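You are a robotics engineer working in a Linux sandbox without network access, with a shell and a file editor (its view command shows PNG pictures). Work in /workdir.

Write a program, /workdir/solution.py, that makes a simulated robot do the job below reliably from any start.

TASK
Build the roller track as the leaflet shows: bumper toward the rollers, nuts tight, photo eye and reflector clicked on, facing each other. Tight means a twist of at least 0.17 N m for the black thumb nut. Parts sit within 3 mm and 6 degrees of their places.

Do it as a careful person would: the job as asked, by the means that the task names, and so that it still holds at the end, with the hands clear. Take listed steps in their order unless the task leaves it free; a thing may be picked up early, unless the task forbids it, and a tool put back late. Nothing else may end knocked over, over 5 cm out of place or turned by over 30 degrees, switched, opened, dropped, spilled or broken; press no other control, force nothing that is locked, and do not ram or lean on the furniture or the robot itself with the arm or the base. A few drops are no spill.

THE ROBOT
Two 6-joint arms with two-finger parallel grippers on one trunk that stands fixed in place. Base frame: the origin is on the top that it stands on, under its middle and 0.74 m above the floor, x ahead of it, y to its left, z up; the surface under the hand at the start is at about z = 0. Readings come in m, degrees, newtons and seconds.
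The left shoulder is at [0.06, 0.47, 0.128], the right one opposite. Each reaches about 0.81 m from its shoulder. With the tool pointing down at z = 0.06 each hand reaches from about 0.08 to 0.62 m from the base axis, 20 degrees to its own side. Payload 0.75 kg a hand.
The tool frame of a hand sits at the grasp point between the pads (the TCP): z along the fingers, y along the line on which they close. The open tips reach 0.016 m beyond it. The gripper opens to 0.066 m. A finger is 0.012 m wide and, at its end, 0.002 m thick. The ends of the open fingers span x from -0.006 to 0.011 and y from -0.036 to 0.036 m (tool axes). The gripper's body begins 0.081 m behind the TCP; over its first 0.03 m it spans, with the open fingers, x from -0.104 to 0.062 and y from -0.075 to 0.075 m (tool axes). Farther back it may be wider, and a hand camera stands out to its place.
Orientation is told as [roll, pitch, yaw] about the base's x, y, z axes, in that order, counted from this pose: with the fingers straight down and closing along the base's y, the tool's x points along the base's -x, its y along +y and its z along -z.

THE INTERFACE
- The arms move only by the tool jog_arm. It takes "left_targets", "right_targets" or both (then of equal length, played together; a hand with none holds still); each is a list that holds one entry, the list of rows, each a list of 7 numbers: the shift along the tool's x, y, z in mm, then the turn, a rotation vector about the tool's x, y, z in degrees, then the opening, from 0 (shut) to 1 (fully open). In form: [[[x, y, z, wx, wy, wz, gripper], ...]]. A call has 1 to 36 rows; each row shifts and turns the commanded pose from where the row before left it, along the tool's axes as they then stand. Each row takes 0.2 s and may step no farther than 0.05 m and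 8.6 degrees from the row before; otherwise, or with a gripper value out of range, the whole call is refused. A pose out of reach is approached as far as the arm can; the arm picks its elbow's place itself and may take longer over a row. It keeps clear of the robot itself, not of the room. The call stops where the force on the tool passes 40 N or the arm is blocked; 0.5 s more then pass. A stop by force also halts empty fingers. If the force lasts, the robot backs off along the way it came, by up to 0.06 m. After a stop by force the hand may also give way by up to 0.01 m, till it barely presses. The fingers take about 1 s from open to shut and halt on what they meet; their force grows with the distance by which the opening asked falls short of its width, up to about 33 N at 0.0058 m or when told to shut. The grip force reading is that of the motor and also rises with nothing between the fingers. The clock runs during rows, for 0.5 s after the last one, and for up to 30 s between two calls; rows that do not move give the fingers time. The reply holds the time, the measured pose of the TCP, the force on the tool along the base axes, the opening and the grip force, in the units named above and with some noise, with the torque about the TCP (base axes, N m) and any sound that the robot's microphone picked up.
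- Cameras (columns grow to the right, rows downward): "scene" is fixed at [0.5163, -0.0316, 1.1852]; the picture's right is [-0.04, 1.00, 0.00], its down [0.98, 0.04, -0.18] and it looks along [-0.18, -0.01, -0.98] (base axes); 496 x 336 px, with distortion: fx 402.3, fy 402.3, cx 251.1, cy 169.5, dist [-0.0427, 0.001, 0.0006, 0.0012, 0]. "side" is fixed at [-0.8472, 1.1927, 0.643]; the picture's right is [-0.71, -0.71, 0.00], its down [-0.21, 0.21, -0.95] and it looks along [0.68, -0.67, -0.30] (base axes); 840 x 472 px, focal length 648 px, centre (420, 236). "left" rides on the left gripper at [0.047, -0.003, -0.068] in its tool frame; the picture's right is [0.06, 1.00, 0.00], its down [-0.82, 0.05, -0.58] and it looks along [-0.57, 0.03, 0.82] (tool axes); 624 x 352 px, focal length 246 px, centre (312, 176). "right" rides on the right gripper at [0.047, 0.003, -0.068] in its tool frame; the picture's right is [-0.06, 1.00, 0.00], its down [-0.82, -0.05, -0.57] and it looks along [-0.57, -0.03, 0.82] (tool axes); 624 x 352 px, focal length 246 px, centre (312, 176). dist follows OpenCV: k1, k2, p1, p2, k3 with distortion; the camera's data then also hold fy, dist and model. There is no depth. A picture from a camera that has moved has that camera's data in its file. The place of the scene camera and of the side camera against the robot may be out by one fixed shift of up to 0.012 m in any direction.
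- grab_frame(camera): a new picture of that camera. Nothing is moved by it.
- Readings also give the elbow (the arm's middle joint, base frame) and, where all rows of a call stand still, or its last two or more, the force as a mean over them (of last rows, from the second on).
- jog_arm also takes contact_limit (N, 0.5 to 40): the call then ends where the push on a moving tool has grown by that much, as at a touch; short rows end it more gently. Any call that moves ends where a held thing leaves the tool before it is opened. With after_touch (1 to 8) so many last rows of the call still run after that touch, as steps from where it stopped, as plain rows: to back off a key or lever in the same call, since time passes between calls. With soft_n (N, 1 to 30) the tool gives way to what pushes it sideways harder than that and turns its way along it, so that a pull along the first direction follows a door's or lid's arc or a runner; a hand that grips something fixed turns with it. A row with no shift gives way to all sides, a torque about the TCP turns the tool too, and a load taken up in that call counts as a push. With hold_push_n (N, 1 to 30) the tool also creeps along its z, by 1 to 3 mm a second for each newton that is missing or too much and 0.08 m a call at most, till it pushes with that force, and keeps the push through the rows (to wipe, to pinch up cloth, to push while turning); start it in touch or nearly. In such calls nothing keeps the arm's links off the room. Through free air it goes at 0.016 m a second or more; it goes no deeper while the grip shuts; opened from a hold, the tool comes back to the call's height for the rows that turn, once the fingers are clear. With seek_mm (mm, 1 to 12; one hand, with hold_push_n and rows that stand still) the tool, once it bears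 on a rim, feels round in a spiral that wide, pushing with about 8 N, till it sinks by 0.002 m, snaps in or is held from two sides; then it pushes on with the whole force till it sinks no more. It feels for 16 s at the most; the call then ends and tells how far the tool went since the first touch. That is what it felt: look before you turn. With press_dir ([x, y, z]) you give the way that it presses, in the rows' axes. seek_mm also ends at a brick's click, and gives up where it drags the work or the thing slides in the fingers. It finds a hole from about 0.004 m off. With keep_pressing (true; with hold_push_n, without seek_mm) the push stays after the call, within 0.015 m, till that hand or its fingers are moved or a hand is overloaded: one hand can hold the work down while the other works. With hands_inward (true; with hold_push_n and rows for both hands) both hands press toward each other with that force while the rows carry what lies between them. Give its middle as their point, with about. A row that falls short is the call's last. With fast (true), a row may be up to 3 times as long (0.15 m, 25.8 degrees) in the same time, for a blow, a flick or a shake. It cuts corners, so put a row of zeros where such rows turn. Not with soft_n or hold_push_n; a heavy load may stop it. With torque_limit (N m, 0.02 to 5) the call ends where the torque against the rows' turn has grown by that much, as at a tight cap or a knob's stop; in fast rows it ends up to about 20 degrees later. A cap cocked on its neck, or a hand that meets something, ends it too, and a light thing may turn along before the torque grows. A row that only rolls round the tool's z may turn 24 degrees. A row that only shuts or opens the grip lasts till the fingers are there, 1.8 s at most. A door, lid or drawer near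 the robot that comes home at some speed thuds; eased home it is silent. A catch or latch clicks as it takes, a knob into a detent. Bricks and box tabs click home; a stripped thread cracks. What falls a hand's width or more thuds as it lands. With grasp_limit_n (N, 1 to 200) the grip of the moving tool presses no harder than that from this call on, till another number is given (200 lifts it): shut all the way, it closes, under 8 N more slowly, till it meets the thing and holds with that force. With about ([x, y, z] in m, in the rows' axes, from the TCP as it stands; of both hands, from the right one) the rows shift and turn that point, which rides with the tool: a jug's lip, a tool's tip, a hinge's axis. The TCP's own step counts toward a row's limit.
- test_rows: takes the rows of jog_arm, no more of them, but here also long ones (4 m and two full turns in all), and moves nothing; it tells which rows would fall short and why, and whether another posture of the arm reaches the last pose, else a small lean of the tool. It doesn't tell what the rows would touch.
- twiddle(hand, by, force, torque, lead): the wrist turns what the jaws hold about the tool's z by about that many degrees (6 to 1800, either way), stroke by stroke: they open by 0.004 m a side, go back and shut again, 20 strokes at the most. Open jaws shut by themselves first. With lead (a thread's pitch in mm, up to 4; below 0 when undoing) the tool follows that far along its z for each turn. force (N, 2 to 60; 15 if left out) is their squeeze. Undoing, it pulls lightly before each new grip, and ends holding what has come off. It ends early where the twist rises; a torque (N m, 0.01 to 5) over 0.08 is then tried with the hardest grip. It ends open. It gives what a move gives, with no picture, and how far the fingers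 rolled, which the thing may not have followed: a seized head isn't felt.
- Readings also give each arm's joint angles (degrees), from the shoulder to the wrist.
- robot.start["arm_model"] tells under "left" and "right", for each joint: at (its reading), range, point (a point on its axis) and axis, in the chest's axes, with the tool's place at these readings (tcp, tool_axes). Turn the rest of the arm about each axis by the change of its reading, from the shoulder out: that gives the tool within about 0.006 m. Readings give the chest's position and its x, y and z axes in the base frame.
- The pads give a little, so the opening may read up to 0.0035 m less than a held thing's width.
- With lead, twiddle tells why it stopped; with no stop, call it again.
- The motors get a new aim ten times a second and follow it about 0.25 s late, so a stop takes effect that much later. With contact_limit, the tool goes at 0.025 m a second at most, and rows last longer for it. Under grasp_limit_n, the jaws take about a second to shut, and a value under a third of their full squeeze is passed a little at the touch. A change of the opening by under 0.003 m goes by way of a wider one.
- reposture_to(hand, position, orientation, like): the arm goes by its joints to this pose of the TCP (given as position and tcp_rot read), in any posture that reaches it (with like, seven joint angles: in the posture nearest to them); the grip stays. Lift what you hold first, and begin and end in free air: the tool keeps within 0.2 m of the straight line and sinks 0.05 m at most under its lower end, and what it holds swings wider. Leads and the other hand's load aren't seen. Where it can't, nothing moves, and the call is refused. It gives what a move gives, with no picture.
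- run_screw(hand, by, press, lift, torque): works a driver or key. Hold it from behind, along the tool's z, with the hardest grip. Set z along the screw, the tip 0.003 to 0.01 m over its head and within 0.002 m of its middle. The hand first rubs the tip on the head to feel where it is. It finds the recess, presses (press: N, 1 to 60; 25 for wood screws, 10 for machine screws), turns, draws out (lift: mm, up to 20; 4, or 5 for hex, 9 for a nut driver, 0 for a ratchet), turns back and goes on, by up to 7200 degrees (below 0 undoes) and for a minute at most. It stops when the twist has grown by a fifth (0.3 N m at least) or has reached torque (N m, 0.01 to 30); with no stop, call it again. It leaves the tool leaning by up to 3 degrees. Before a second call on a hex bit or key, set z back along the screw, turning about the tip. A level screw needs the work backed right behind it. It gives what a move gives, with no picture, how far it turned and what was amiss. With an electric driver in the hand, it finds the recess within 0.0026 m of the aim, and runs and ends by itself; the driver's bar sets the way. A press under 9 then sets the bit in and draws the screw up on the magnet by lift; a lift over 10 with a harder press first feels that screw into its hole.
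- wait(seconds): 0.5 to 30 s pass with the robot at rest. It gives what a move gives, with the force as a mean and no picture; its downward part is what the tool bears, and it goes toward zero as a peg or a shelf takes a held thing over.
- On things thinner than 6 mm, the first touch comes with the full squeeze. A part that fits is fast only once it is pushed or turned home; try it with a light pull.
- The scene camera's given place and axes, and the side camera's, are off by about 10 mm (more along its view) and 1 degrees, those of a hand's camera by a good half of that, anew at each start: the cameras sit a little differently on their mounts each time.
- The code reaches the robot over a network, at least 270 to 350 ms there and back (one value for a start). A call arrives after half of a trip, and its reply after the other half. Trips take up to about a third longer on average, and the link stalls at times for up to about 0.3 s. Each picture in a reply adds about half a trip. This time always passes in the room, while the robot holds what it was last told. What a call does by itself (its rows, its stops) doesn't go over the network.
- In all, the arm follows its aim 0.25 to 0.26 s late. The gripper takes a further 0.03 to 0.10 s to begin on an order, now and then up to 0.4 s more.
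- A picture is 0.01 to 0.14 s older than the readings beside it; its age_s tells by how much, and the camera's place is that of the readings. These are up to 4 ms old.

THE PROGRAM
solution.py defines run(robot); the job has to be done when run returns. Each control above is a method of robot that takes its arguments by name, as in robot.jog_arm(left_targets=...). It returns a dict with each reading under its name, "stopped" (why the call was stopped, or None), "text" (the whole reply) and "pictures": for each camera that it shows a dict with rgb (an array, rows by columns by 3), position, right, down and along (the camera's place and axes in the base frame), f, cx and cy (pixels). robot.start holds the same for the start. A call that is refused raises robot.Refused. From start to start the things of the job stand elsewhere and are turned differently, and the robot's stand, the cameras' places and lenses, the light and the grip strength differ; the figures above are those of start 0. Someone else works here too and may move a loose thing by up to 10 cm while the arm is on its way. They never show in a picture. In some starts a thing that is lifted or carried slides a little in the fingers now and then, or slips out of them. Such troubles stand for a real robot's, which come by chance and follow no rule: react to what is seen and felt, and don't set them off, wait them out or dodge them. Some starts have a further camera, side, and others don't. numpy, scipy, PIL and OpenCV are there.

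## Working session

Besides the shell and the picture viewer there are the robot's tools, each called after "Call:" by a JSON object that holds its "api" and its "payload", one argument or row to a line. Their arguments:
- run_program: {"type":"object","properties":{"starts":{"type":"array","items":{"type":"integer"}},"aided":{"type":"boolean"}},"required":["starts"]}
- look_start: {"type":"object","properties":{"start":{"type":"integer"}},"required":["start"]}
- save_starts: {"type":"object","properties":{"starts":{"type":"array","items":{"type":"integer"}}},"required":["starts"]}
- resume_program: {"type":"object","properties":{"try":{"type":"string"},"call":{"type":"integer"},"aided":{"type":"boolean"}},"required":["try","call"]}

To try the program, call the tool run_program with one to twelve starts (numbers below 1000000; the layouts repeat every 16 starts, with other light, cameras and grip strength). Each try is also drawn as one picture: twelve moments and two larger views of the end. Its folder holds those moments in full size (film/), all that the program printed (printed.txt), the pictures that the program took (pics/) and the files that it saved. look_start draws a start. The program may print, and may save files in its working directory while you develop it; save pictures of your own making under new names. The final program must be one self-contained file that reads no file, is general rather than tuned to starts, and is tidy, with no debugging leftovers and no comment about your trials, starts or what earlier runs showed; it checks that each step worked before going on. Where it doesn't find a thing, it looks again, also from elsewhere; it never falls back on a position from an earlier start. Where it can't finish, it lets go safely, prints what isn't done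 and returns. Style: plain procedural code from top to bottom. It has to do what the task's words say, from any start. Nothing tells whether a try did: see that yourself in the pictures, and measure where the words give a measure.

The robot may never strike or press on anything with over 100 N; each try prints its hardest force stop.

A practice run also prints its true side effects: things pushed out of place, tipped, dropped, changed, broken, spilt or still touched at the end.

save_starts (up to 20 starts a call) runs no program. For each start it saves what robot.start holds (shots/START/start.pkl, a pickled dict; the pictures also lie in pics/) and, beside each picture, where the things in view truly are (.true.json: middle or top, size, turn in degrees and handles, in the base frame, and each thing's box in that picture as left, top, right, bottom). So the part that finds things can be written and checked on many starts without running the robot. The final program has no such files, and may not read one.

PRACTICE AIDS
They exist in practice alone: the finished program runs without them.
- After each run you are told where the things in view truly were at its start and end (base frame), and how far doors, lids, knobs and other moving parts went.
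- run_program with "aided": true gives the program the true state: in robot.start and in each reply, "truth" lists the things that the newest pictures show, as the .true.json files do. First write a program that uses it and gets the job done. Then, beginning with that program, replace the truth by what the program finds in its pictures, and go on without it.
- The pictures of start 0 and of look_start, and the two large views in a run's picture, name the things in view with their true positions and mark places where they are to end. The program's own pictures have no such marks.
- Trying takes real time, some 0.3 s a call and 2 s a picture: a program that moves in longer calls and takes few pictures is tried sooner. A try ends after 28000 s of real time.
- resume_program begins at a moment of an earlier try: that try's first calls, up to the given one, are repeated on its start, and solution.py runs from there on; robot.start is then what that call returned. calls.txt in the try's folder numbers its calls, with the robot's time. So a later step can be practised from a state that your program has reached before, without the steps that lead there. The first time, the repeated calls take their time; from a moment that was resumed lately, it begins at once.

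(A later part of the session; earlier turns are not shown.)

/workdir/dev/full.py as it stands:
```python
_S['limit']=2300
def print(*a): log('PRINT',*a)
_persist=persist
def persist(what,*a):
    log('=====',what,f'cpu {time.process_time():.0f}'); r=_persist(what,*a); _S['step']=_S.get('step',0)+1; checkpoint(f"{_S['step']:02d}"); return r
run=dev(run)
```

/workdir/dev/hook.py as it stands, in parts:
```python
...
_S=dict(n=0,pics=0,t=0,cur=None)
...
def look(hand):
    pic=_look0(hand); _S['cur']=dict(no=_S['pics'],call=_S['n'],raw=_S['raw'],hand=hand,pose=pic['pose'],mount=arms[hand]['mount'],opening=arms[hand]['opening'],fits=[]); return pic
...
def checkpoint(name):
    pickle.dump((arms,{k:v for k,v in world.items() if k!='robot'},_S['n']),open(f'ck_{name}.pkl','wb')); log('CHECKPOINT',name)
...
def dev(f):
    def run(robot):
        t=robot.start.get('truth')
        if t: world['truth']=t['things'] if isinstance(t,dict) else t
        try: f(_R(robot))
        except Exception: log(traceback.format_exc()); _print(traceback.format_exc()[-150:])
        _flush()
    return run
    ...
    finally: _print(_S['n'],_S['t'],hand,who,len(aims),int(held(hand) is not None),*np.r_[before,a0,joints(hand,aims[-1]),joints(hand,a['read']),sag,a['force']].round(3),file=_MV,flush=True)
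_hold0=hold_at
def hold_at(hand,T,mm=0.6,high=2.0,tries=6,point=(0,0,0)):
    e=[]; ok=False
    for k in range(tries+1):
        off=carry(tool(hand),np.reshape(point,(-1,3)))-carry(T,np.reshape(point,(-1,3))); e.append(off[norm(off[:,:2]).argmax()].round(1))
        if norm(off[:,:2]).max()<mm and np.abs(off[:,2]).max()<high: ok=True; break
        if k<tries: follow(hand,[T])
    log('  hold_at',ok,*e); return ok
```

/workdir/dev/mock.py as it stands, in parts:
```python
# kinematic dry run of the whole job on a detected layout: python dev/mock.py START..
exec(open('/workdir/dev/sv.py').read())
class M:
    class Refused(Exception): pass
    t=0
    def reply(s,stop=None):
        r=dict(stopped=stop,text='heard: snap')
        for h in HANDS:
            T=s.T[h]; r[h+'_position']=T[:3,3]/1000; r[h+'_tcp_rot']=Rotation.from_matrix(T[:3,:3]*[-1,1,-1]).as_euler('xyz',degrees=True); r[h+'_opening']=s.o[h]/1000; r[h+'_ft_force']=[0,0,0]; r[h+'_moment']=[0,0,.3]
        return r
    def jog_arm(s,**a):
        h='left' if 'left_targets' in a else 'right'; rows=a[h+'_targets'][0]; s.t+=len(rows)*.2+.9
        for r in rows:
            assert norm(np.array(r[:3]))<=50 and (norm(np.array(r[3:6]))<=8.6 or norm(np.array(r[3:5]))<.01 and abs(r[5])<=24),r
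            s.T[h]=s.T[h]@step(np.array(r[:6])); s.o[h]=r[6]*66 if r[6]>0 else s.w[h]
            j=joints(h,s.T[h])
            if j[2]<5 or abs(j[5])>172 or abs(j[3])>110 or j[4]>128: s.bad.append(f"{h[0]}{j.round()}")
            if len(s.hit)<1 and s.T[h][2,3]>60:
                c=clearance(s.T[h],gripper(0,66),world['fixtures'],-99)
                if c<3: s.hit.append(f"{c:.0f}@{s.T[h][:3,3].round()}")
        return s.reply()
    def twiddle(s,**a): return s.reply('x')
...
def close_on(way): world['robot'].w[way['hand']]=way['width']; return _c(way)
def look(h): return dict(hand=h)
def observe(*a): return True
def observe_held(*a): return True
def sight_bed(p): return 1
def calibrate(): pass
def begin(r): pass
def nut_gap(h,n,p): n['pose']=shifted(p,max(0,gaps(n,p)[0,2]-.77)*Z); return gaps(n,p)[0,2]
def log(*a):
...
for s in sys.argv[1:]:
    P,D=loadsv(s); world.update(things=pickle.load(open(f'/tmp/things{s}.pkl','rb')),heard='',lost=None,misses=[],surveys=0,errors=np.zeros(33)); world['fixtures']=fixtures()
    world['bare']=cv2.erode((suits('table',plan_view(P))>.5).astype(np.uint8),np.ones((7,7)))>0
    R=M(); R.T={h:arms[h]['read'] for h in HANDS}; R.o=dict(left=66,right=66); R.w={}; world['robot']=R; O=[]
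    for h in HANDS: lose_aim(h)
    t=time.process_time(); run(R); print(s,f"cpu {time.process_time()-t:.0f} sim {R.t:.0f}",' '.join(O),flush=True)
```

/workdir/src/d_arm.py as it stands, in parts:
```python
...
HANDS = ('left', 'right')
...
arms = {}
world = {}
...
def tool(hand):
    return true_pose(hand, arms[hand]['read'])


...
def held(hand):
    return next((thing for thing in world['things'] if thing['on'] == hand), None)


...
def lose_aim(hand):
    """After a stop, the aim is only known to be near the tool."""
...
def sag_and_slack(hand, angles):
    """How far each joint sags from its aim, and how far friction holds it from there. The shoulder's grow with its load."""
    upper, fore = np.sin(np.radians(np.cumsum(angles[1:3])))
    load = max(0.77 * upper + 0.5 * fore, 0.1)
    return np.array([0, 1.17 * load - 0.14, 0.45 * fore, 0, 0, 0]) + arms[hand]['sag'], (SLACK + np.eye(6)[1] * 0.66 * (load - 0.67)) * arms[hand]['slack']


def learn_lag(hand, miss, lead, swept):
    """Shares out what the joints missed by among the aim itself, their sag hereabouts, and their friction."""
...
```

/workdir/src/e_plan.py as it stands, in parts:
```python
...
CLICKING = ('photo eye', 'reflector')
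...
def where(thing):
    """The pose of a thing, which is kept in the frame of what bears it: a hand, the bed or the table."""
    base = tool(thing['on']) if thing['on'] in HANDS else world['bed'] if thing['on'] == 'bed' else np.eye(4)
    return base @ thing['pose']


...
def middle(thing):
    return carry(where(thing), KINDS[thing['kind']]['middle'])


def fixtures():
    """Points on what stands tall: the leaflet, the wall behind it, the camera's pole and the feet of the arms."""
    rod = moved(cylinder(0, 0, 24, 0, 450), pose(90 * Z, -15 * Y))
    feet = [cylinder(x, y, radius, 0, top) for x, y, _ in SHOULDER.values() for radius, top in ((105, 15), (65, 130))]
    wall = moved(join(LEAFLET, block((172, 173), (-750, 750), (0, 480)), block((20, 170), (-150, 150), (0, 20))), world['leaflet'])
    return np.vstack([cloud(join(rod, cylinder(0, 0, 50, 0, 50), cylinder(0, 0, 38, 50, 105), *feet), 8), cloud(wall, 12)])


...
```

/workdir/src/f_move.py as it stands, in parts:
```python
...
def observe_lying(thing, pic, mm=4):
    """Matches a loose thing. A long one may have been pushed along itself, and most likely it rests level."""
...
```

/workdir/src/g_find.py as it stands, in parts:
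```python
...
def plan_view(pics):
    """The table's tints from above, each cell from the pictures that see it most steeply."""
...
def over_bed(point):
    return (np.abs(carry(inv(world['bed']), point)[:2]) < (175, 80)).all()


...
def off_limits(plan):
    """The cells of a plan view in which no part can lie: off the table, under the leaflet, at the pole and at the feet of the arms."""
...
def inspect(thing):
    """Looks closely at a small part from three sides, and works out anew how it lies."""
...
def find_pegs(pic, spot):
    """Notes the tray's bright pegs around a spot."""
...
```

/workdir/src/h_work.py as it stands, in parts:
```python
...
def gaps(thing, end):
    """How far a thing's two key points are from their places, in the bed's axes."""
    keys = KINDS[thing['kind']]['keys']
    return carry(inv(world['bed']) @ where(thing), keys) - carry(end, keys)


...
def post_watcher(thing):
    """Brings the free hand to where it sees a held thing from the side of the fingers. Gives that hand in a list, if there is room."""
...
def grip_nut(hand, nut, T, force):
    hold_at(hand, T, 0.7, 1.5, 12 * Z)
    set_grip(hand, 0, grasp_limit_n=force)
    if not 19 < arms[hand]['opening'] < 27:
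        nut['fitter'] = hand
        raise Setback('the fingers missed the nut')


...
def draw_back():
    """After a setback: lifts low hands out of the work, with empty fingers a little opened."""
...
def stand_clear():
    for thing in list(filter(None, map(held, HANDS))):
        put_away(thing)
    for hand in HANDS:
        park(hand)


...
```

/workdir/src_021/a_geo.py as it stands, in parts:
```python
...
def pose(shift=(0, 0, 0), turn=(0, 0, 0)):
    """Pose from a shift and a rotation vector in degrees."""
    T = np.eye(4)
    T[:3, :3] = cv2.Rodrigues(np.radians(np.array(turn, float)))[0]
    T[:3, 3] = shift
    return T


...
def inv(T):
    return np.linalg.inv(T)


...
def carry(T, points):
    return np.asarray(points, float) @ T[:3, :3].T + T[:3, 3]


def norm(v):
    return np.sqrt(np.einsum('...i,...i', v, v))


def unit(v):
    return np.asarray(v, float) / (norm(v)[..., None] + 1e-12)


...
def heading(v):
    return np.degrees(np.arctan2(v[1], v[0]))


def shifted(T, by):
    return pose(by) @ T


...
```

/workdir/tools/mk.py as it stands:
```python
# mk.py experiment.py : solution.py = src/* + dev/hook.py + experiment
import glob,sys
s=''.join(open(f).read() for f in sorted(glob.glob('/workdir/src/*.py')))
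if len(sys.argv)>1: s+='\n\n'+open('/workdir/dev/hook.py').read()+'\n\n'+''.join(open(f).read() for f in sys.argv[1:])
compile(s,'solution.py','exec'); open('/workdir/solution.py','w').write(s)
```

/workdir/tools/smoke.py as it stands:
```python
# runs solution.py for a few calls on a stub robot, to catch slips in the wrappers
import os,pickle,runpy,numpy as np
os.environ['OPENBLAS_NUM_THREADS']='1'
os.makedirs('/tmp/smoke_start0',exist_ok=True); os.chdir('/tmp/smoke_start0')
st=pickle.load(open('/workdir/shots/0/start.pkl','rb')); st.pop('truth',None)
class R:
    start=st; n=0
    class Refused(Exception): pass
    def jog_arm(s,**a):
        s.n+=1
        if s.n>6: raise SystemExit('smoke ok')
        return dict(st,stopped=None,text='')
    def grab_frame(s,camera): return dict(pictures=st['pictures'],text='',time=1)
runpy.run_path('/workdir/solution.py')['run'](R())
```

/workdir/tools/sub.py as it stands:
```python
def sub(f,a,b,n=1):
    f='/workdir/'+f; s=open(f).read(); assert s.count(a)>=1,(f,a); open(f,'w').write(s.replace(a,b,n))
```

```bash
cd /workdir && python - <<'E'
s=open('dev/hook.py').read()
a=s.index('_hold0=hold_at')
s=s[:a]+'''_hold0=hold_at
def hold_at(hand,T,mm,high,points):
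    n=_S['n']
    try: _hold0(hand,T,mm,high,points)
    finally:
        off=np.reshape(carry(tool(hand),points)-carry(T,points),(-1,3)); log('  hold_at',_S['n']-n,off[norm(off[:,:2]).argmax()].round(1))
def _true(thing):
    tr=world.get('truth') or []; b=[t for t in tr if 'bed' in t['name']]
    if b: _S['tbed']=pose(np.array(b[0]['centre'])*[1000,1000,0],b[0]['yaw']*Z)@pose(-13.5*X)
    c=[t for t in tr if thing['kind'].split()[-1] in t['name'] and thing['kind'].split()[0] in t['name']]
    if not c or 'tbed' not in _S: return ''
    m=carry(inv(world['bed']),middle(thing)); B=pose(_S['tbed'][:3,3],heading(world['bed'][:3,0])*Z) if abs((heading(world['bed'][:3,0])-heading(_S['tbed'][:3,0])+180)%360-180)<1 else _S['tbed']
    t=min(c,key=lambda t:norm(carry(inv(B),np.array(t['centre'])*1000)-m)); d=carry(inv(B),np.array(t['centre'])*1000)-m
    return f"TRUE-est {d.round(1)} yaw {(t['yaw']-heading(B[:3,0])+180)%360-180:.0f} tilt {t['tilt']}" if norm(d)<45 else ''
_log0=log
def log(*a):
    if a[0] in ('hover','down','wiggled','result','NUT','HARD','hold','place','seated'):
        l=sys._getframe(1).f_locals; a+=(_true(l.get('thing') or l.get('nut')),)
    _log0(*a)
'''
open('dev/hook.py','w').write(s)
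open('dev/full.py','w').write('''_S['limit']=3300
def print(*a): log('PRINT',*a)
_persist=persist
def persist(what,*a):
    log('=====',what,f'cpu {time.process_time():.0f}')
    try: r=_persist(what,*a)
    except Exception as e:
        if 'dev time' in str(e): raise
        log('CRASH',traceback.format_exc()); r=False
    _S['step']=_S.get('step',0)+1
    if not r:
        log('FAILED',what); _S['fails']=_S.get('fails',0)+1
        if _S['fails']>2 or 'bed' in what or 'strip' in what: return False
        _persist('clear',lambda:(draw_back(),stand_clear()))
    checkpoint(f"{_S['step']:02d}"); return True
run=dev(run)
''')
s=open('dev/mock.py').read()
s=s.replace("def sight_bed(p): return 1","def sight_bed(p): return dict(match=1,count=999)\ndef observe_lying(*a): return True\ndef find_pegs(*a): pass\ndef inspect(t): t['sure']=True\n_w=post_watcher\ndef post_watcher(t): r=_w(t); O.append('W'+str(len(r))); return r")
s=s.replace("def nut_gap(h,n,p): n['pose']=shifted(p,max(0,gaps(n,p)[0,2]-.77)*Z); return gaps(n,p)[0,2]","_g=grip_nut\ndef grip_nut(h,*a): world['robot'].w[h]=23; _g(h,*a)")
s=s.replace("def look(h): return dict(hand=h)","def look(h): world['robot'].t+=.6; return dict(hand=h)")
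s=s.replace("surveys=0,errors=np.zeros(33)); world['fixtures']=fixtures()","surveys=0,errors=np.zeros(33),pegs=[],strays=set(),bad_grips=[]); world['fixtures']=fixtures()\n    for t in world['things']: t.update(sure=True,jams=0,empties=0)")
s=s.replace("    for h in HANDS: lose_aim(h)","    for h in HANDS: arms[h].update(sag=np.zeros(6),slack=np.ones(6),lag_doubt=np.eye(18)*.01); lose_aim(h)")
s=s.replace("r[h+'_moment']=[0,0,.3]","r[h+'_moment']=[0,0,.4*(s.o[h]<30)]")
s=s.replace("class M:","def sag_and_slack(h,a): return np.zeros(6),np.full(6,1e-3)\ndef learn_lag(*a): pass\nclass M:")
s=s.replace("r=dict(stopped=stop,text='heard: snap')","r=dict(stopped=stop,text='heard: snap' if any(held(h) and held(h)['kind'] in CLICKING and 'place' not in held(h) and over_bed(middle(held(h))*[1,1,1]-unit((middle(held(h))-world['bed'][:3,3])*[1,1,0])*35) and where(held(h))[2,3]<35 for h in HANDS) else '')")
open('dev/mock.py','w').write(s)
E
python tools/mk.py dev/full.py && python tools/smoke.py; (python dev/mock.py 32 49 66 51 > /tmp/m1.txt 2>&1 & python dev/mock.py 36 37 54 28 > /tmp/m2.txt 2>&1; wait; cut -c1-900 /tmp/m1.txt /tmp/m2.txt)
```

```text
The roller track is built.
32 cpu 48 sim 1183 str:l4.2H/30/22 str:l0.4/1/0 ora:r0.6/18/21 ora:r3.4/21/21 ste:r0.2/0/30 ste:r0.2/0/0 ste:r0.2/0/0 ste:r0.2/0/0 ste:r0.2/1/0 ste:r1.2/29/33 end:l0.6/22/22 W1 rai:l4.8H/37/15 rai:l0.7/2/0 nut:r0.4/7/10 r-150..150 nut:r0.3/7/10 r-150..150 nut:r1.6/37/30 l-150..150 nut:r0.4/1/0 l-150..150 pho:l3.6/31/30 ref:l0.1/1/0
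The roller track is built.
49 cpu 33 sim 1079 str:l2.2/15/15 str:l0.1/0/0 ora:r0.2/1/30 ora:r0.2/1/30 ste:r0.2/0/30 ste:r0.2/1/30 ste:r0.2/1/0 ste:r0.9/15/21 ste:r1.1/15/0 ste:r1.3/15/0 end:l0.4/23/23 W1 rai:l2.9/15/15 rai:l0.7/0/0 nut:r0.5/8/10 r-150..150 nut:r0.4/2/0 r-150..150 nut:r1.5/35/40 l-150..150 nut:r0.6/9/10 l-150..150 pho:l0.7/21/20 ref:l0.0/1/0
The roller track is built.
66 cpu 30 sim 1083 str:l0.2/0/0 str:l0.1/4/0 ste:r0.3/15/21 ste:r0.3/0/30 ste:r0.3/0/30 ste:r0.4/0/30 ste:r0.5/0/30 ste:r2.4/15/0 ora:r0.2/0/0 ora:r0.2/0/0 end:l0.0/0/0 W1 rai:l0.8/3/0 rai:l0.7/3/0 nut:r0.4/5/10 r-150..150 nut:r0.4/8/10 l-150..150 nut:r2.1/35/40 l-150..150 nut:r1.5/25/30 l-150..150 <0 [] ['3@[178.   3. 162.]']> ref:l0.6/10/10 pho:l4.8/37/50
The roller track is built.
51 cpu 34 sim 1107 str:l0.7/16/15 str:l0.1/1/0 ste:r0.2/6/30 ste:r0.2/0/30 ste:r0.3/1/30 ste:r0.3/0/0 ste:r0.4/15/21 ste:r0.9/15/0 ora:r0.2/0/0 ora:r0.2/0/0 end:l3.4H/30/30 W1 rai:l1.3/1/0 rai:l0.7/1/0 nut:r0.3/9/10 r-150..150 nut:r0.4/2/0 r-150..150 nut:r1.2/15/40 l-150..150 nut:r0.7/23/20 l-150..150 ref:r0.1/9/10 pho:l0.1/10/10
The roller track is built.
36 cpu 30 sim 1163 str:l0.9/7/7 str:l0.3/0/0 ste:r0.1/0/15 ste:r0.3/0/30 ste:r0.2/2/0 ste:r0.3/0/0 ste:r0.9/30/33 ste:r1.3/15/0 ora:r0.2/0/0 ora:r0.2/0/0 end:l3.4H/30/30 W1 rai:l1.6/8/8 rai:l1.1/1/0 nut:r0.4/2/0 r-150..150 nut:r0.4/6/10 r-150..150 nut:r0.7/18/20 l-150..150 nut:r0.7/6/10 l-150..150 ref:r1.2/20/20 pho:r0.1/11/10
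The roller track is built.
37 cpu 37 sim 1106 str:l0.7/15/15 str:l0.1/1/0 ste:l0.1/0/0 ste:r0.2/0/30 ste:r0.4/0/30 ste:r0.4/15/21 ste:r0.7/16/21 ste:l1.6/15/15 ora:r0.2/1/15 ora:r4.3/21/21 <0 [] ['1@[ 645. -459.   68.]']> end:l3.4H/30/30 W1 rai:l1.4/2/0 rai:l0.7/2/0 nut:r0.4/5/0 r-150..150 nut:r0.4/9/10 r-150..150 nut:r1.2/33/40 l-150..150 nut:r8.2/42/50 l-150..150 ref:l1.1/30/30 pho:l0.2/9/10
fit the reflector: the reflector has to be looked at and taken anew
Traceback (most recent call last):
  File "/workdir/dev/mock.py", line 54, in <module>
    t=time.process_time(); run(R); print(s,f"cpu {time.process_time()-t:.0f} sim {R.t:.0f}",' '.join(O),flush=True)
                           ~~~^^^
  File "/workdir/src/h_work.py", line 449, in run
    while steps and persist(*steps[0]):
                    ~~~~~~~^^^^^^^^^^^
  File "/workdir/dev/mock.py", line 45, in persist
    R.bad=[]; R.hit=[]; r=_p(*a)
                          ~~^^^^
  File "/workdir/src/h_work.py", line 414, in persist
    action(*arguments)
    ~~~~~~^^^^^^^^^^^^
  File "/workdir/src/h_work.py", line 427, in install
    put(fetch(name, place), place)
        ~~~~~^^^^^^^^^^^^^
  File "/workdir/src/h_work.py", line 127, in fetch
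    search_table(name)
    ~~~~~~~~~~~~^^^^^^
  File "/workdir/src/g_find.py", line 400, in search_table
    take_stock(list(filter(None, (look_at(nearest_hand(spot), spot * [1, 1, 0], 290, aside) for aside in (0, 70, -70)))))
    ~~~~~~~~~~^^^^^^^^^^^^^^^^^^^^^^^^^^^^^^^^^^^^^^^^^^^^^^^^^^^^^^^^^^^^^^^^^^^^^^^^^^^^^^^^^^^^^^^^^^^^^^^^^^^^^^^^^^^
  File "/workdir/src/g_find.py", line 343, in take_stock
    plan = plan_view(pics)
  File "/workdir/src/g_find.py", line 177, in plan_view
    tint = tints(pic, CELLS)
  File "/workdir/src/g_find.py", line 153, in tints
    red, green, blue = np.log(cv2.GaussianBlur(pic['rgb'], (0, 0), 0.6).astype(np.float32) + 8).transpose(2, 0, 1)
                                               ~~~^^^^^^^
KeyError: 'rgb'smoke ok
```

```bash
cd /workdir && python - <<'E'
exec(open('/workdir/tools/sub.py').read())
sub('src/g_find.py',"""    plan = plan_view(pics)
    barred = off_limits(plan)""","""    if not pics:
        return
    plan = plan_view(pics)
    barred = off_limits(plan)""")
E
python tools/mk.py dev/full.py && python tools/smoke.py; rm -rf src_022; cp -r src src_022; free -m | head -2
```

```text
               total        used        free      shared  buff/cache   available
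Mem:            3987         376        3384          13         453        3611
smoke ok
```

Call:
{"api": "run_program", "payload": {
  "starts": [80,81,82,83,84,85,86,92,93,95],
  "aided": true
}}

```text
start 80: the program ran to its end; ended at 1759 s after 876 calls; force stops 0; side effects: none; picture: runs/022_start80/film.png
truly, at the start (base frame, m): roller track bed middle [0.335, -0.007, 0.033], turned 9.0 degrees; white bearing strip middle [0.426, 0.314, 0.018], turned 178.0 degrees; teal guide rail middle [0.36, 0.393, 0.014], turned 0.0 degrees; white bearing strip middle [0.458, 0.251, 0.018], turned 0.0 degrees; teal guide rail middle [0.36, 0.348, 0.014], turned 0.0 degrees; steel roller middle [0.275, -0.299, 0.018], turned -110.0 degrees; steel roller middle [0.201, -0.189, 0.01], turned 85.0 degrees; steel roller middle [0.573, -0.467, 0.01], turned 151.0 degrees; steel roller middle [0.371, -0.295, 0.018], turned 0.0 degrees; steel roller middle [0.56, -0.332, 0.01], turned -57.0 degrees; steel roller middle [0.446, -0.519, 0.01], turned -173.0 degrees; orange brake roller middle [0.074, -0.285, 0.01], turned 172.0 degrees; orange brake roller middle [0.411, -0.171, 0.014], turned 178.0 degrees; yellow end stop middle [0.426, 0.208, 0.034], turned -90.0 degrees; black thumb nut middle [0.206, -0.469, 0.007], turned 162.0 degrees; black thumb nut middle [0.321, -0.222, 0.015], turned -150.0 degrees
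truly, at the end (base frame, m): roller track bed middle [0.335, -0.007, 0.033], turned 9.0 degrees; white bearing strip middle [0.333, -0.073, 0.028], turned -170.0 degrees; teal guide rail middle [0.333, -0.074, 0.044], turned 10.0 degrees; white bearing strip middle [0.312, 0.055, 0.028], turned 10.0 degrees; teal guide rail middle [0.312, 0.055, 0.044], turned 9.0 degrees; steel roller middle [0.305, -0.012, 0.03], turned 10.0 degrees; steel roller middle [0.236, -0.024, 0.03], turned -170.0 degrees; steel roller middle [0.375, -0.001, 0.03], turned 10.0 degrees; steel roller middle [0.271, -0.017, 0.03], turned -171.0 degrees; steel roller middle [0.201, -0.03, 0.03], turned -171.0 degrees; steel roller middle [0.34, -0.006, 0.03], turned 9.0 degrees; orange brake roller middle [0.409, 0.005, 0.03], turned 9.0 degrees; orange brake roller middle [0.444, 0.012, 0.03], turned 10.0 degrees; yellow end stop middle [0.478, 0.017, 0.036], turned 9.0 degrees; black thumb nut middle [0.415, 0.072, 0.056], turned 21.0 degrees; black thumb nut middle [0.229, -0.091, 0.056], turned -20.0 degrees

start 81: the program ran to its end; ended at 1640 s after 783 calls; force stops 0; side effects: none; picture: runs/022_start81/film.png
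truly, at the start (base frame, m): roller track bed middle [0.306, 0.016, 0.033], turned 17.0 degrees; white bearing strip middle [0.448, 0.504, 0.01], turned 0.0 degrees; teal guide rail middle [0.397, 0.416, 0.014], turned 5.0 degrees; white bearing strip middle [0.326, 0.275, 0.018], turned 0.0 degrees; teal guide rail middle [0.326, 0.365, 0.014], turned 0.0 degrees; steel roller middle [0.077, -0.304, 0.01], turned 42.0 degrees; steel roller middle [0.262, -0.311, 0.018], turned 0.0 degrees; steel roller middle [0.224, -0.171, 0.01], turned -87.0 degrees; steel roller middle [0.376, -0.31, 0.018], turned 0.0 degrees; steel roller middle [0.605, -0.249, 0.01], turned -173.0 degrees; steel roller middle [0.287, -0.505, 0.01], turned 99.0 degrees; orange brake roller middle [0.3, -0.311, 0.018], turned 0.0 degrees; orange brake roller middle [0.452, -0.31, 0.018], turned 0.0 degrees; yellow end stop middle [0.392, 0.225, 0.034], turned -90.0 degrees; black thumb nut middle [0.171, -0.352, 0.007], turned 37.0 degrees; black thumb nut middle [0.504, -0.336, 0.015], turned 112.0 degrees
truly, at the end (base frame, m): roller track bed middle [0.306, 0.016, 0.033], turned 16.0 degrees; white bearing strip middle [0.312, -0.05, 0.028], turned -164.0 degrees; teal guide rail middle [0.276, 0.075, 0.044], turned 16.0 degrees; white bearing strip middle [0.276, 0.075, 0.028], turned -164.0 degrees; teal guide rail middle [0.312, -0.051, 0.044], turned -164.0 degrees; steel roller middle [0.243, -0.001, 0.03], turned -164.0 degrees; steel roller middle [0.344, 0.028, 0.03], turned -164.0 degrees; steel roller middle [0.31, 0.018, 0.03], turned -163.0 degrees; steel roller middle [0.277, 0.009, 0.03], turned -164.0 degrees; steel roller middle [0.21, -0.012, 0.03], turned 16.0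 degrees; steel roller middle [0.177, -0.021, 0.03], turned 16.0 degrees; orange brake roller middle [0.379, 0.037, 0.03], turned -164.0 degrees; orange brake roller middle [0.412, 0.048, 0.03], turned -164.0 degrees; yellow end stop middle [0.446, 0.057, 0.036], turned 16.0 degrees; black thumb nut middle [0.376, 0.104, 0.056], turned -153.0 degrees; black thumb nut middle [0.412, -0.021, 0.056], turned 33.0 degrees

start 82: the program ran to its end; ended at 2576 s after 1197 calls; force stops 0; side effects: none; picture: runs/022_start82/film.png
truly, at the start (base frame, m): roller track bed middle [0.28, 0.054, 0.033], turned 180.0 degrees; white bearing strip middle [0.302, 0.363, 0.018], turned 0.0 degrees; teal guide rail middle [0.309, 0.551, 0.006], turned -16.0 degrees; white bearing strip middle [0.302, 0.318, 0.018], turned 0.0 degrees; teal guide rail middle [0.342, 0.416, 0.014], turned 4.0 degrees; steel roller middle [0.025, -0.129, 0.01], turned -91.0 degrees; steel roller middle [0.354, -0.108, 0.01], turned 109.0 degrees; steel roller middle [0.283, -0.244, 0.018], turned 0.0 degrees; steel roller middle [0.462, -0.424, 0.01], turned -89.0 degrees; steel roller middle [0.359, -0.244, 0.018], turned 0.0 degrees; steel roller middle [0.435, -0.244, 0.018], turned 0.0 degrees; orange brake roller middle [0.557, -0.323, 0.01], turned 30.0 degrees; orange brake roller middle [0.397, -0.244, 0.018], turned 0.0 degrees; yellow end stop middle [0.368, 0.268, 0.034], turned -90.0 degrees; black thumb nut middle [0.271, -0.459, 0.007], turned 92.0 degrees; black thumb nut middle [0.186, -0.38, 0.015], turned -16.0 degrees
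truly, at the end (base frame, m): roller track bed middle [0.279, 0.056, 0.033], turned 180.0 degrees; white bearing strip middle [0.292, -0.009, 0.028], turned 180.0 degrees; teal guide rail middle [0.292, 0.121, 0.044], turned 0.0 degrees; white bearing strip middle [0.292, 0.121, 0.028], turned 180.0 degrees; teal guide rail middle [0.292, -0.009, 0.044], turned 180.0 degrees; steel roller middle [0.415, 0.056, 0.03], turned 180.0 degrees; steel roller middle [0.275, 0.058, 0.03], turned 0.0 degrees; steel roller middle [0.38, 0.057, 0.03], turned -180.0 degrees; steel roller middle [0.24, 0.057, 0.03], turned 180.0 degrees; steel roller middle [0.31, 0.057, 0.03], turned -180.0 degrees; steel roller middle [0.345, 0.056, 0.03], turned 180.0 degrees; orange brake roller middle [0.204, 0.056, 0.03], turned 180.0 degrees; orange brake roller middle [0.169, 0.056, 0.03], turned -180.0 degrees; yellow end stop middle [0.134, 0.056, 0.036], turned 180.0 degrees; black thumb nut middle [0.397, -0.009, 0.056], turned -139.0 degrees; black thumb nut middle [0.187, 0.121, 0.056], turned 57.0 degrees

start 83: the program ran to its end; ended at 1614 s after 772 calls; force stops 0; side effects: none; picture: runs/022_start83/film.png
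truly, at the start (base frame, m): roller track bed middle [0.311, -0.02, 0.033], turned -91.0 degrees; white bearing strip middle [0.383, 0.34, 0.018], turned 178.0 degrees; teal guide rail middle [0.352, 0.403, 0.014], turned 0.0 degrees; white bearing strip middle [0.318, 0.499, 0.01], turned -8.0 degrees; teal guide rail middle [0.322, 0.262, 0.014], turned -1.0 degrees; steel roller middle [0.219, -0.294, 0.018], turned 0.0 degrees; steel roller middle [0.257, -0.294, 0.018], turned 0.0 degrees; steel roller middle [0.275, -0.474, 0.01], turned 77.0 degrees; steel roller middle [0.379, -0.463, 0.015], turned 176.0 degrees; steel roller middle [0.409, -0.294, 0.018], turned 0.0 degrees; steel roller middle [0.629, -0.354, 0.01], turned 2.0 degrees; orange brake roller middle [0.295, -0.294, 0.018], turned 0.0 degrees; orange brake roller middle [0.087, -0.186, 0.01], turned 129.0 degrees; yellow end stop middle [0.418, 0.218, 0.034], turned -90.0 degrees; black thumb nut middle [0.537, -0.458, 0.007], turned 23.0 degrees; black thumb nut middle [0.568, -0.327, 0.007], turned -130.0 degrees
truly, at the end (base frame, m): roller track bed middle [0.311, -0.02, 0.033], turned -91.0 degrees; white bearing strip middle [0.376, -0.007, 0.028], turned 89.0 degrees; teal guide rail middle [0.247, -0.006, 0.044], turned -91.0 degrees; white bearing strip middle [0.246, -0.006, 0.028], turned -91.0 degrees; teal guide rail middle [0.377, -0.007, 0.044], turned -91.0 degrees; steel roller middle [0.312, 0.08, 0.03], turned 89.0 degrees; steel roller middle [0.311, 0.011, 0.03], turned -91.0 degrees; steel roller middle [0.311, -0.025, 0.03], turned -90.0 degrees; steel roller middle [0.312, 0.116, 0.03], turned -91.0 degrees; steel roller middle [0.311, 0.046, 0.03], turned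 -91.0 degrees; steel roller middle [0.31, -0.059, 0.03], turned 89.0 degrees; orange brake roller middle [0.31, -0.094, 0.03], turned 89.0 degrees; orange brake roller middle [0.31, -0.129, 0.03], turned -91.0 degrees; yellow end stop middle [0.309, -0.165, 0.036], turned -91.0 degrees; black thumb nut middle [0.245, -0.111, 0.056], turned 28.0 degrees; black thumb nut middle [0.377, 0.098, 0.056], turned -41.0 degrees

start 84: the program ran to its end; ended at 2320 s after 1063 calls; force stops 28, the hardest at 53 N; side effects: none; picture: runs/022_start84/film.png
truly, at the start (base frame, m): roller track bed middle [0.265, -0.065, 0.033], turned -90.0 degrees; white bearing strip middle [0.306, 0.251, 0.018], turned -1.0 degrees; teal guide rail middle [0.307, 0.341, 0.014], turned -1.0 degrees; white bearing strip middle [0.382, 0.438, 0.01], turned 1.0 degrees; teal guide rail middle [0.234, 0.382, 0.006], turned 180.0 degrees; steel roller middle [-0.015, -0.223, 0.01], turned -172.0 degrees; steel roller middle [0.327, -0.587, 0.01], turned -122.0 degrees; steel roller middle [0.428, -0.036, 0.01], turned -19.0 degrees; steel roller middle [0.321, -0.344, 0.018], turned 0.0 degrees; steel roller middle [0.359, -0.344, 0.018], turned 0.0 degrees; steel roller middle [0.435, -0.344, 0.018], turned 0.0 degrees; orange brake roller middle [0.245, -0.344, 0.018], turned 0.0 degrees; orange brake roller middle [0.397, -0.344, 0.018], turned 0.0 degrees; yellow end stop middle [0.371, 0.155, 0.034], turned -91.0 degrees; black thumb nut middle [0.282, -0.49, 0.008], turned -73.0 degrees; black thumb nut middle [0.213, -0.45, 0.015], turned 141.0 degrees
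truly, at the end (base frame, m): roller track bed middle [0.265, -0.065, 0.033], turned -90.0 degrees; white bearing strip middle [0.2, -0.051, 0.028], turned -90.0 degrees; teal guide rail middle [0.33, -0.053, 0.044], turned -90.0 degrees; white bearing strip middle [0.33, -0.051, 0.028], turned -90.0 degrees; teal guide rail middle [0.201, -0.052, 0.044], turned -90.0 degrees; steel roller middle [0.266, -0.103, 0.03], turned 90.0 degrees; steel roller middle [0.264, -0.068, 0.03], turned 90.0 degrees; steel roller middle [0.265, -0.034, 0.03], turned 90.0 degrees; steel roller middle [0.266, 0.072, 0.03], turned -90.0 degrees; steel roller middle [0.266, 0.036, 0.03], turned -90.0 degrees; steel roller middle [0.264, 0.002, 0.03], turned -90.0 degrees; orange brake roller middle [0.265, -0.173, 0.03], turned 90.0 degrees; orange brake roller middle [0.266, -0.139, 0.03], turned -90.0 degrees; yellow end stop middle [0.265, -0.21, 0.036], turned -90.0 degrees; black thumb nut middle [0.234, -0.12, 0.021], turned 2.0 degrees; black thumb nut middle [0.208, -0.445, 0.015], turned 141.0 degrees

start 85: the program ran to its end; ended at 1870 s after 912 calls; force stops 0; side effects: none; picture: runs/022_start85/film.png
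truly, at the start (base frame, m): roller track bed middle [0.312, -0.023, 0.033], turned -88.0 degrees; white bearing strip middle [0.351, 0.325, 0.018], turned -3.0 degrees; teal guide rail middle [0.357, 0.483, 0.011], turned 147.0 degrees; white bearing strip middle [0.349, 0.28, 0.018], turned -3.0 degrees; teal guide rail middle [0.104, 0.238, 0.006], turned -96.0 degrees; steel roller middle [0.15, 0.007, 0.01], turned 1.0 degrees; steel roller middle [0.257, -0.294, 0.018], turned 0.0 degrees; steel roller middle [0.382, -0.497, 0.01], turned -64.0 degrees; steel roller middle [0.114, -0.32, 0.01], turned -137.0 degrees; steel roller middle [0.409, -0.294, 0.018], turned 0.0 degrees; steel roller middle [0.487, 0.065, 0.01], turned -169.0 degrees; orange brake roller middle [0.65, -0.432, 0.01], turned -13.0 degrees; orange brake roller middle [0.447, -0.294, 0.018], turned 0.0 degrees; yellow end stop middle [0.411, 0.226, 0.034], turned -93.0 degrees; black thumb nut middle [0.311, -0.227, 0.015], turned -53.0 degrees; black thumb nut middle [0.22, -0.443, 0.011], turned -8.0 degrees
truly, at the end (base frame, m): roller track bed middle [0.306, -0.026, 0.033], turned -91.0 degrees; white bearing strip middle [0.242, -0.011, 0.028], turned -91.0 degrees; teal guide rail middle [0.372, -0.014, 0.044], turned 89.0 degrees; white bearing strip middle [0.372, -0.013, 0.028], turned -91.0 degrees; teal guide rail middle [0.241, -0.011, 0.044], turned -91.0 degrees; steel roller middle [0.309, 0.11, 0.03], turned -91.0 degrees; steel roller middle [0.309, 0.076, 0.03], turned -91.0 degrees; steel roller middle [0.309, 0.006, 0.03], turned -91.0 degrees; steel roller middle [0.307, -0.029, 0.03], turned -91.0 degrees; steel roller middle [0.308, 0.041, 0.03], turned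 89.0 degrees; steel roller middle [0.308, -0.064, 0.03], turned -91.0 degrees; orange brake roller middle [0.305, -0.134, 0.03], turned -91.0 degrees; orange brake roller middle [0.306, -0.099, 0.03], turned 89.0 degrees; yellow end stop middle [0.305, -0.171, 0.036], turned -91.0 degrees; black thumb nut middle [0.243, 0.093, 0.056], turned 97.0 degrees; black thumb nut middle [0.373, 0.091, 0.056], turned -162.0 degrees

start 86: the program ran to its end; ended at 2958 s after 1052 calls; force stops 0; side effects: none; picture: runs/022_start86/film.png
truly, at the start (base frame, m): roller track bed middle [0.338, 0.04, 0.033], turned 5.0 degrees; white bearing strip middle [0.352, 0.313, 0.018], turned 0.0 degrees; teal guide rail middle [0.352, 0.403, 0.014], turned 0.0 degrees; white bearing strip middle [0.402, 0.271, 0.018], turned 1.0 degrees; teal guide rail middle [0.352, 0.358, 0.014], turned 0.0 degrees; steel roller middle [0.066, -0.235, 0.01], turned -11.0 degrees; steel roller middle [0.26, -0.278, 0.018], turned 1.0 degrees; steel roller middle [0.25, -0.497, 0.01], turned -92.0 degrees; steel roller middle [0.147, -0.244, 0.01], turned 18.0 degrees; steel roller middle [0.412, -0.277, 0.018], turned 1.0 degrees; steel roller middle [0.488, -0.276, 0.018], turned 1.0 degrees; orange brake roller middle [0.298, -0.278, 0.018], turned 1.0 degrees; orange brake roller middle [0.45, -0.276, 0.018], turned 1.0 degrees; yellow end stop middle [0.418, 0.218, 0.034], turned -90.0 degrees; black thumb nut middle [0.372, -0.475, 0.007], turned 65.0 degrees; black thumb nut middle [0.494, -0.371, 0.015], turned 79.0 degrees
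truly, at the end (base frame, m): roller track bed middle [0.339, 0.038, 0.033], turned 5.0 degrees; white bearing strip middle [0.332, -0.028, 0.028], turned -174.0 degrees; teal guide rail middle [0.32, 0.101, 0.044], turned -174.0 degrees; white bearing strip middle [0.319, 0.101, 0.028], turned 6.0 degrees; teal guide rail middle [0.332, -0.028, 0.044], turned -174.0 degrees; steel roller middle [0.273, 0.033, 0.03], turned -174.0 degrees; steel roller middle [0.378, 0.043, 0.03], turned -174.0 degrees; steel roller middle [0.238, 0.029, 0.03], turned -174.0 degrees; steel roller middle [0.308, 0.035, 0.03], turned -174.0 degrees; steel roller middle [0.439, -0.141, 0.01], turned 53.0 degrees; steel roller middle [0.342, 0.039, 0.03], turned -174.0 degrees; orange brake roller middle [0.413, 0.045, 0.03], turned -174.0 degrees; orange brake roller middle [0.447, 0.048, 0.03], turned -174.0 degrees; yellow end stop middle [0.483, 0.052, 0.036], turned 5.0 degrees; black thumb nut middle [0.215, 0.091, 0.056], turned -174.0 degrees; black thumb nut middle [0.436, -0.018, 0.056], turned 18.0 degrees

start 92: the program ran to its end; ended at 1784 s after 902 calls; force stops 0; side effects: none; picture: runs/022_start92/film.png
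truly, at the start (base frame, m): roller track bed middle [0.23, -0.063, 0.033], turned 4.0 degrees; white bearing strip middle [0.304, 0.314, 0.018], turned 5.0 degrees; teal guide rail middle [0.297, 0.403, 0.014], turned 5.0 degrees; white bearing strip middle [0.308, 0.269, 0.018], turned 5.0 degrees; teal guide rail middle [0.301, 0.359, 0.014], turned 5.0 degrees; steel roller middle [0.175, -0.3, 0.015], turned 129.0 degrees; steel roller middle [0.103, -0.232, 0.01], turned 98.0 degrees; steel roller middle [0.333, -0.294, 0.018], turned 0.0 degrees; steel roller middle [0.371, -0.294, 0.018], turned 0.0 degrees; steel roller middle [0.281, -0.518, 0.01], turned 63.0 degrees; steel roller middle [0.643, -0.363, 0.01], turned 144.0 degrees; orange brake roller middle [0.295, -0.294, 0.018], turned 0.0 degrees; orange brake roller middle [0.447, -0.294, 0.018], turned 0.0 degrees; yellow end stop middle [0.378, 0.224, 0.034], turned -85.0 degrees; black thumb nut middle [0.234, -0.398, 0.015], turned -142.0 degrees; black thumb nut middle [0.39, -0.541, 0.007], turned -127.0 degrees
truly, at the end (base frame, m): roller track bed middle [0.23, -0.062, 0.033], turned 3.0 degrees; white bearing strip middle [0.221, -0.127, 0.028], turned 3.0 degrees; teal guide rail middle [0.213, 0.002, 0.044], turned 3.0 degrees; white bearing strip middle [0.213, 0.003, 0.028], turned 3.0 degrees; teal guide rail middle [0.22, -0.128, 0.044], turned -177.0 degrees; steel roller middle [0.199, -0.063, 0.03], turned -177.0 degrees; steel roller middle [0.27, -0.058, 0.03], turned 4.0 degrees; steel roller middle [0.13, -0.066, 0.03], turned -177.0 degrees; steel roller middle [0.235, -0.06, 0.03], turned -177.0 degrees; steel roller middle [0.165, -0.065, 0.03], turned -177.0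 degrees; steel roller middle [0.095, -0.068, 0.03], turned 3.0 degrees; orange brake roller middle [0.305, -0.056, 0.03], turned -177.0 degrees; orange brake roller middle [0.34, -0.054, 0.03], turned -177.0 degrees; yellow end stop middle [0.375, -0.054, 0.036], turned 3.0 degrees; black thumb nut middle [0.108, -0.004, 0.056], turned -157.0 degrees; black thumb nut middle [0.116, -0.134, 0.056], turned 179.0 degrees

start 93: the program ran to its end; ended at 1704 s after 790 calls; force stops 0; side effects: none; picture: runs/022_start93/film.png
truly, at the start (base frame, m): roller track bed middle [0.314, -0.009, 0.033], turned -90.0 degrees; white bearing strip middle [0.352, 0.313, 0.018], turned 0.0 degrees; teal guide rail middle [0.381, 0.497, 0.006], turned -13.0 degrees; white bearing strip middle [0.352, 0.268, 0.018], turned 0.0 degrees; teal guide rail middle [0.352, 0.358, 0.014], turned 0.0 degrees; steel roller middle [0.116, -0.314, 0.01], turned -149.0 degrees; steel roller middle [0.082, -0.187, 0.01], turned 106.0 degrees; steel roller middle [0.333, -0.294, 0.018], turned 0.0 degrees; steel roller middle [0.371, -0.294, 0.018], turned 0.0 degrees; steel roller middle [0.409, -0.294, 0.018], turned 0.0 degrees; steel roller middle [0.408, -0.517, 0.01], turned 122.0 degrees; orange brake roller middle [0.472, -0.058, 0.01], turned 172.0 degrees; orange brake roller middle [0.447, -0.294, 0.018], turned 0.0 degrees; yellow end stop middle [0.418, 0.218, 0.034], turned -90.0 degrees; black thumb nut middle [0.239, -0.416, 0.015], turned 25.0 degrees; black thumb nut middle [0.258, -0.304, 0.015], turned -70.0 degrees
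truly, at the end (base frame, m): roller track bed middle [0.314, -0.009, 0.033], turned -90.0 degrees; white bearing strip middle [0.379, 0.004, 0.028], turned 90.0 degrees; teal guide rail middle [0.25, 0.004, 0.044], turned -90.0 degrees; white bearing strip middle [0.249, 0.004, 0.028], turned -90.0 degrees; teal guide rail middle [0.38, 0.004, 0.044], turned 90.0 degrees; steel roller middle [0.314, -0.048, 0.03], turned -90.0 degrees; steel roller middle [0.315, 0.057, 0.03], turned -90.0 degrees; steel roller middle [0.316, 0.091, 0.03], turned 90.0 degrees; steel roller middle [0.313, 0.022, 0.03], turned -90.0 degrees; steel roller middle [0.313, -0.013, 0.03], turned -90.0 degrees; steel roller middle [0.316, 0.127, 0.03], turned -90.0 degrees; orange brake roller middle [0.315, -0.118, 0.03], turned 90.0 degrees; orange brake roller middle [0.313, -0.083, 0.03], turned -90.0 degrees; yellow end stop middle [0.313, -0.154, 0.036], turned -90.0 degrees; black thumb nut middle [0.379, 0.109, 0.056], turned -65.0 degrees; black thumb nut middle [0.249, -0.1, 0.056], turned 144.0 degrees

start 95: the program ran to its end; ended at 1748 s after 823 calls; force stops 0; side effects: none; picture: runs/022_start95/film.png
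truly, at the start (base frame, m): roller track bed middle [0.268, -0.013, 0.033], turned -101.0 degrees; white bearing strip middle [0.429, 0.468, 0.007], turned 9.0 degrees; teal guide rail middle [0.352, 0.403, 0.014], turned 0.0 degrees; white bearing strip middle [0.352, 0.268, 0.018], turned 0.0 degrees; teal guide rail middle [0.232, 0.348, 0.014], turned -178.0 degrees; steel roller middle [0.187, -0.227, 0.016], turned -98.0 degrees; steel roller middle [0.263, -0.471, 0.01], turned 76.0 degrees; steel roller middle [0.333, -0.294, 0.018], turned 0.0 degrees; steel roller middle [0.371, -0.294, 0.018], turned 0.0 degrees; steel roller middle [0.409, -0.294, 0.018], turned 0.0 degrees; steel roller middle [0.485, -0.294, 0.018], turned 0.0 degrees; orange brake roller middle [0.295, -0.294, 0.018], turned 0.0 degrees; orange brake roller middle [0.654, -0.303, 0.01], turned 31.0 degrees; yellow end stop middle [0.418, 0.218, 0.034], turned -90.0 degrees; black thumb nut middle [0.046, -0.273, 0.007], turned 98.0 degrees; black thumb nut middle [0.238, -0.362, 0.015], turned 26.0 degrees
truly, at the end (base frame, m): roller track bed middle [0.268, -0.013, 0.033], turned -101.0 degrees; white bearing strip middle [0.207, 0.012, 0.028], turned -101.0 degrees; teal guide rail middle [0.207, 0.011, 0.044], turned -101.0 degrees; white bearing strip middle [0.335, -0.012, 0.028], turned -101.0 degrees; teal guide rail middle [0.335, -0.013, 0.044], turned -101.0 degrees; steel roller middle [0.294, 0.121, 0.03], turned -101.0 degrees; steel roller middle [0.262, -0.051, 0.03], turned -101.0 degrees; steel roller middle [0.268, -0.017, 0.03], turned -101.0 degrees; steel roller middle [0.274, 0.018, 0.03], turned -101.0 degrees; steel roller middle [0.282, 0.052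, 0.03], turned -101.0 degrees; steel roller middle [0.286, 0.086, 0.03], turned -101.0 degrees; orange brake roller middle [0.255, -0.086, 0.03], turned -101.0 degrees; orange brake roller middle [0.248, -0.121, 0.03], turned 79.0 degrees; yellow end stop middle [0.241, -0.156, 0.036], turned -101.0 degrees; black thumb nut middle [0.354, 0.091, 0.056], turned -87.0 degrees; black thumb nut middle [0.226, 0.115, 0.056], turned -154.0 degrees
```

```bash
cd /workdir; for d in runs/022_*; do echo "== $d"; grep -E "PRINT|CRASH|FAILED|Error" $d/log.txt | cut -c1-170 | head -24; done
```

```text
== runs/022_start80
[857 1730s] PRINT fit the reflector: the reflector does not sit in its place
[876 1759s] PRINT The roller track is built.
== runs/022_start81
[783 1639s] PRINT The roller track is built.
== runs/022_start82
[359 784s] PRINT fit the nut: the fingers missed the nut
[603 1224s] PRINT fit the nut: the fingers missed the nut
[918 1877s] PRINT fit the photo eye: the photo eye does not go in
[955 1944s] PRINT fit the photo eye: the photo eye does not go in
[964 1976s] PRINT fit the photo eye: the photo eye has to be looked at and taken anew
[1023 2117s] PRINT fit the photo eye: the photo eye does not go in
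[1032 2150s] PRINT fit the photo eye: the photo eye has to be looked at and taken anew
[1089 2289s] PRINT fit the photo eye: the photo eye does not go in
[1098 2321s] PRINT fit the photo eye: the photo eye has to be looked at and taken anew
[1155 2460s] PRINT fit the photo eye: the photo eye does not go in
[1164 2492s] PRINT fit the photo eye: the photo eye has to be looked at and taken anew
[1197 2576s] PRINT The roller track is built.
== runs/022_start83
[291 602s] PRINT fit the end stop: the end stop slipped out of the fingers
[772 1613s] PRINT The roller track is built.
== runs/022_start84
[360 800s] PRINT fit the end stop: the other hand did not get the end stop
[373 826s] PRINT fit the end stop: the other hand did not get the end stop
[380 852s] PRINT fit the end stop: the end stop has to be looked at and taken anew
[459 1026s] PRINT fit the rail: the left arm does not get there
[578 1266s] PRINT fit the nut: stopped in row 3 (right hand): the force on the tool passed its limit at 40 N (the readings are from after the stop); the commanded pose is
[587 1289s] PRINT fit the nut: stopped in row 1 (right hand): the force on the tool passed its limit at 51 N (the readings are from after the stop); the commanded pose is
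[596 1309s] PRINT fit the nut: stopped in row 1 (right hand): the force on the tool passed its limit at 43 N (the readings are from after the stop); the commanded pose is
[604 1328s] PRINT fit the nut: stopped in row 1 (right hand): the force on the tool passed its limit at 40 N (the readings are from after the stop); the commanded pose is
[612 1347s] PRINT fit the nut: stopped in row 1 (right hand): the force on the tool passed its limit at 51 N (the readings are from after the stop); the commanded pose is
[622 1368s] PRINT fit the nut: stopped in row 1 (right hand): the force on the tool passed its limit at 51 N (the readings are from after the stop); the commanded pose is
[631 1388s] PRINT fit the nut: stopped in row 1 (right hand): the force on the tool passed its limit at 50 N (the readings are from after the stop); the commanded pose is
[659 1450s] PRINT fit the nut: the nut is not to be seen in its place
[714 1583s] PRINT fit the nut: stopped in row 1 (right hand): the force on the tool passed its limit at 43 N (the readings are from after the stop); the commanded pose is
[830 1814s] PRINT fit the nut: stopped in row 4 (right hand): the force on the tool passed its limit at 47 N (the readings are from after the stop); the commanded pose is
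[836 1826s] PRINT fit the nut: stopped in row 4 (right hand): the force on the tool passed its limit at 45 N (the readings are from after the stop); the commanded pose is
[842 1837s] PRINT fit the nut: stopped in row 3 (right hand): the force on the tool passed its limit at 43 N (the readings are from after the stop); the commanded pose is
[848 1849s] PRINT fit the nut: stopped in row 4 (right hand): the force on the tool passed its limit at 47 N (the readings are from after the stop); the commanded pose is
[854 1860s] PRINT fit the nut: stopped in row 4 (right hand): the force on the tool passed its limit at 44 N (the readings are from after the stop); the commanded pose is
[860 1872s] PRINT fit the nut: stopped in row 3 (right hand): the force on the tool passed its limit at 53 N (the readings are from after the stop); the commanded pose is
[867 1884s] PRINT fit the nut: stopped in row 3 (right hand): the force on the tool passed its limit at 48 N (the readings are from after the stop); the commanded pose is
[873 1895s] PRINT fit the nut: stopped in row 4 (right hand): the force on the tool passed its limit at 44 N (the readings are from after the stop); the commanded pose is
[880 1908s] PRINT fit the nut: stopped in row 3 (right hand): the force on the tool passed its limit at 43 N (the readings are from after the stop); the commanded pose is
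[886 1919s] PRINT fit the nut: stopped in row 3 (right hand): the force on the tool passed its limit at 45 N (the readings are from after the stop); the commanded pose is
[886 1919s] FAILED fit the nut
== runs/022_start85
[501 1066s] PRINT fit the nut: the bed had to be found anew
[912 1870s] PRINT The roller track is built.
== runs/022_start86
[160 366s] PRINT fit the steel roller: the steel roller slipped out of the fingers
[240 532s] PRINT fit the steel roller: the steel roller slipped out of the fingers
[308 759s] PRINT fit the steel roller: the fingers missed the steel roller
[321 808s] PRINT fit the steel roller: the steel roller is not where it was
[330 834s] PRINT fit the steel roller: the steel roller has to be looked at and taken anew
[356 1113s] PRINT fit the steel roller: the steel roller could not be brought into the right grip
[358 1118s] PRINT fit the steel roller: the steel roller has to be looked at and taken anew
[364 1168s] PRINT fit the steel roller: the steel roller has to be looked at and taken anew
[371 1222s] PRINT fit the steel roller: the steel roller has to be looked at and taken anew
[379 1280s] PRINT fit the steel roller: the steel roller has to be looked at and taken anew
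[387 1338s] PRINT fit the steel roller: the steel roller has to be looked at and taken anew
[395 1398s] PRINT fit the steel roller: the steel roller has to be looked at and taken anew
[395 1398s] FAILED fit the steel roller
[869 2380s] PRINT fit the photo eye: the photo eye is not where it was
[905 2464s] PRINT fit the reflector: the reflector is not where it was
[921 2515s] PRINT fit the reflector: the reflector is not where it was
[944 2590s] PRINT fit the reflector: the fingers missed the reflector
[966 2647s] PRINT fit the reflector: the reflector is not where it was
[984 2714s] PRINT fit the reflector: the reflector is not where it was
[1000 2787s] PRINT fit the reflector: the reflector is not where it was
[1016 2854s] PRINT fit the reflector: the reflector has to be looked at and taken anew
[1052 2958s] PRINT The roller track is built.
== runs/022_start92
[143 337s] PRINT fit the orange roller: the orange roller slipped out of the fingers
[157 372s] PRINT fit the orange roller: the fingers missed the orange roller
[902 1784s] PRINT The roller track is built.
== runs/022_start93
[790 1704s] PRINT The roller track is built.
== runs/022_start95
[823 1748s] PRINT The roller track is built.
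```

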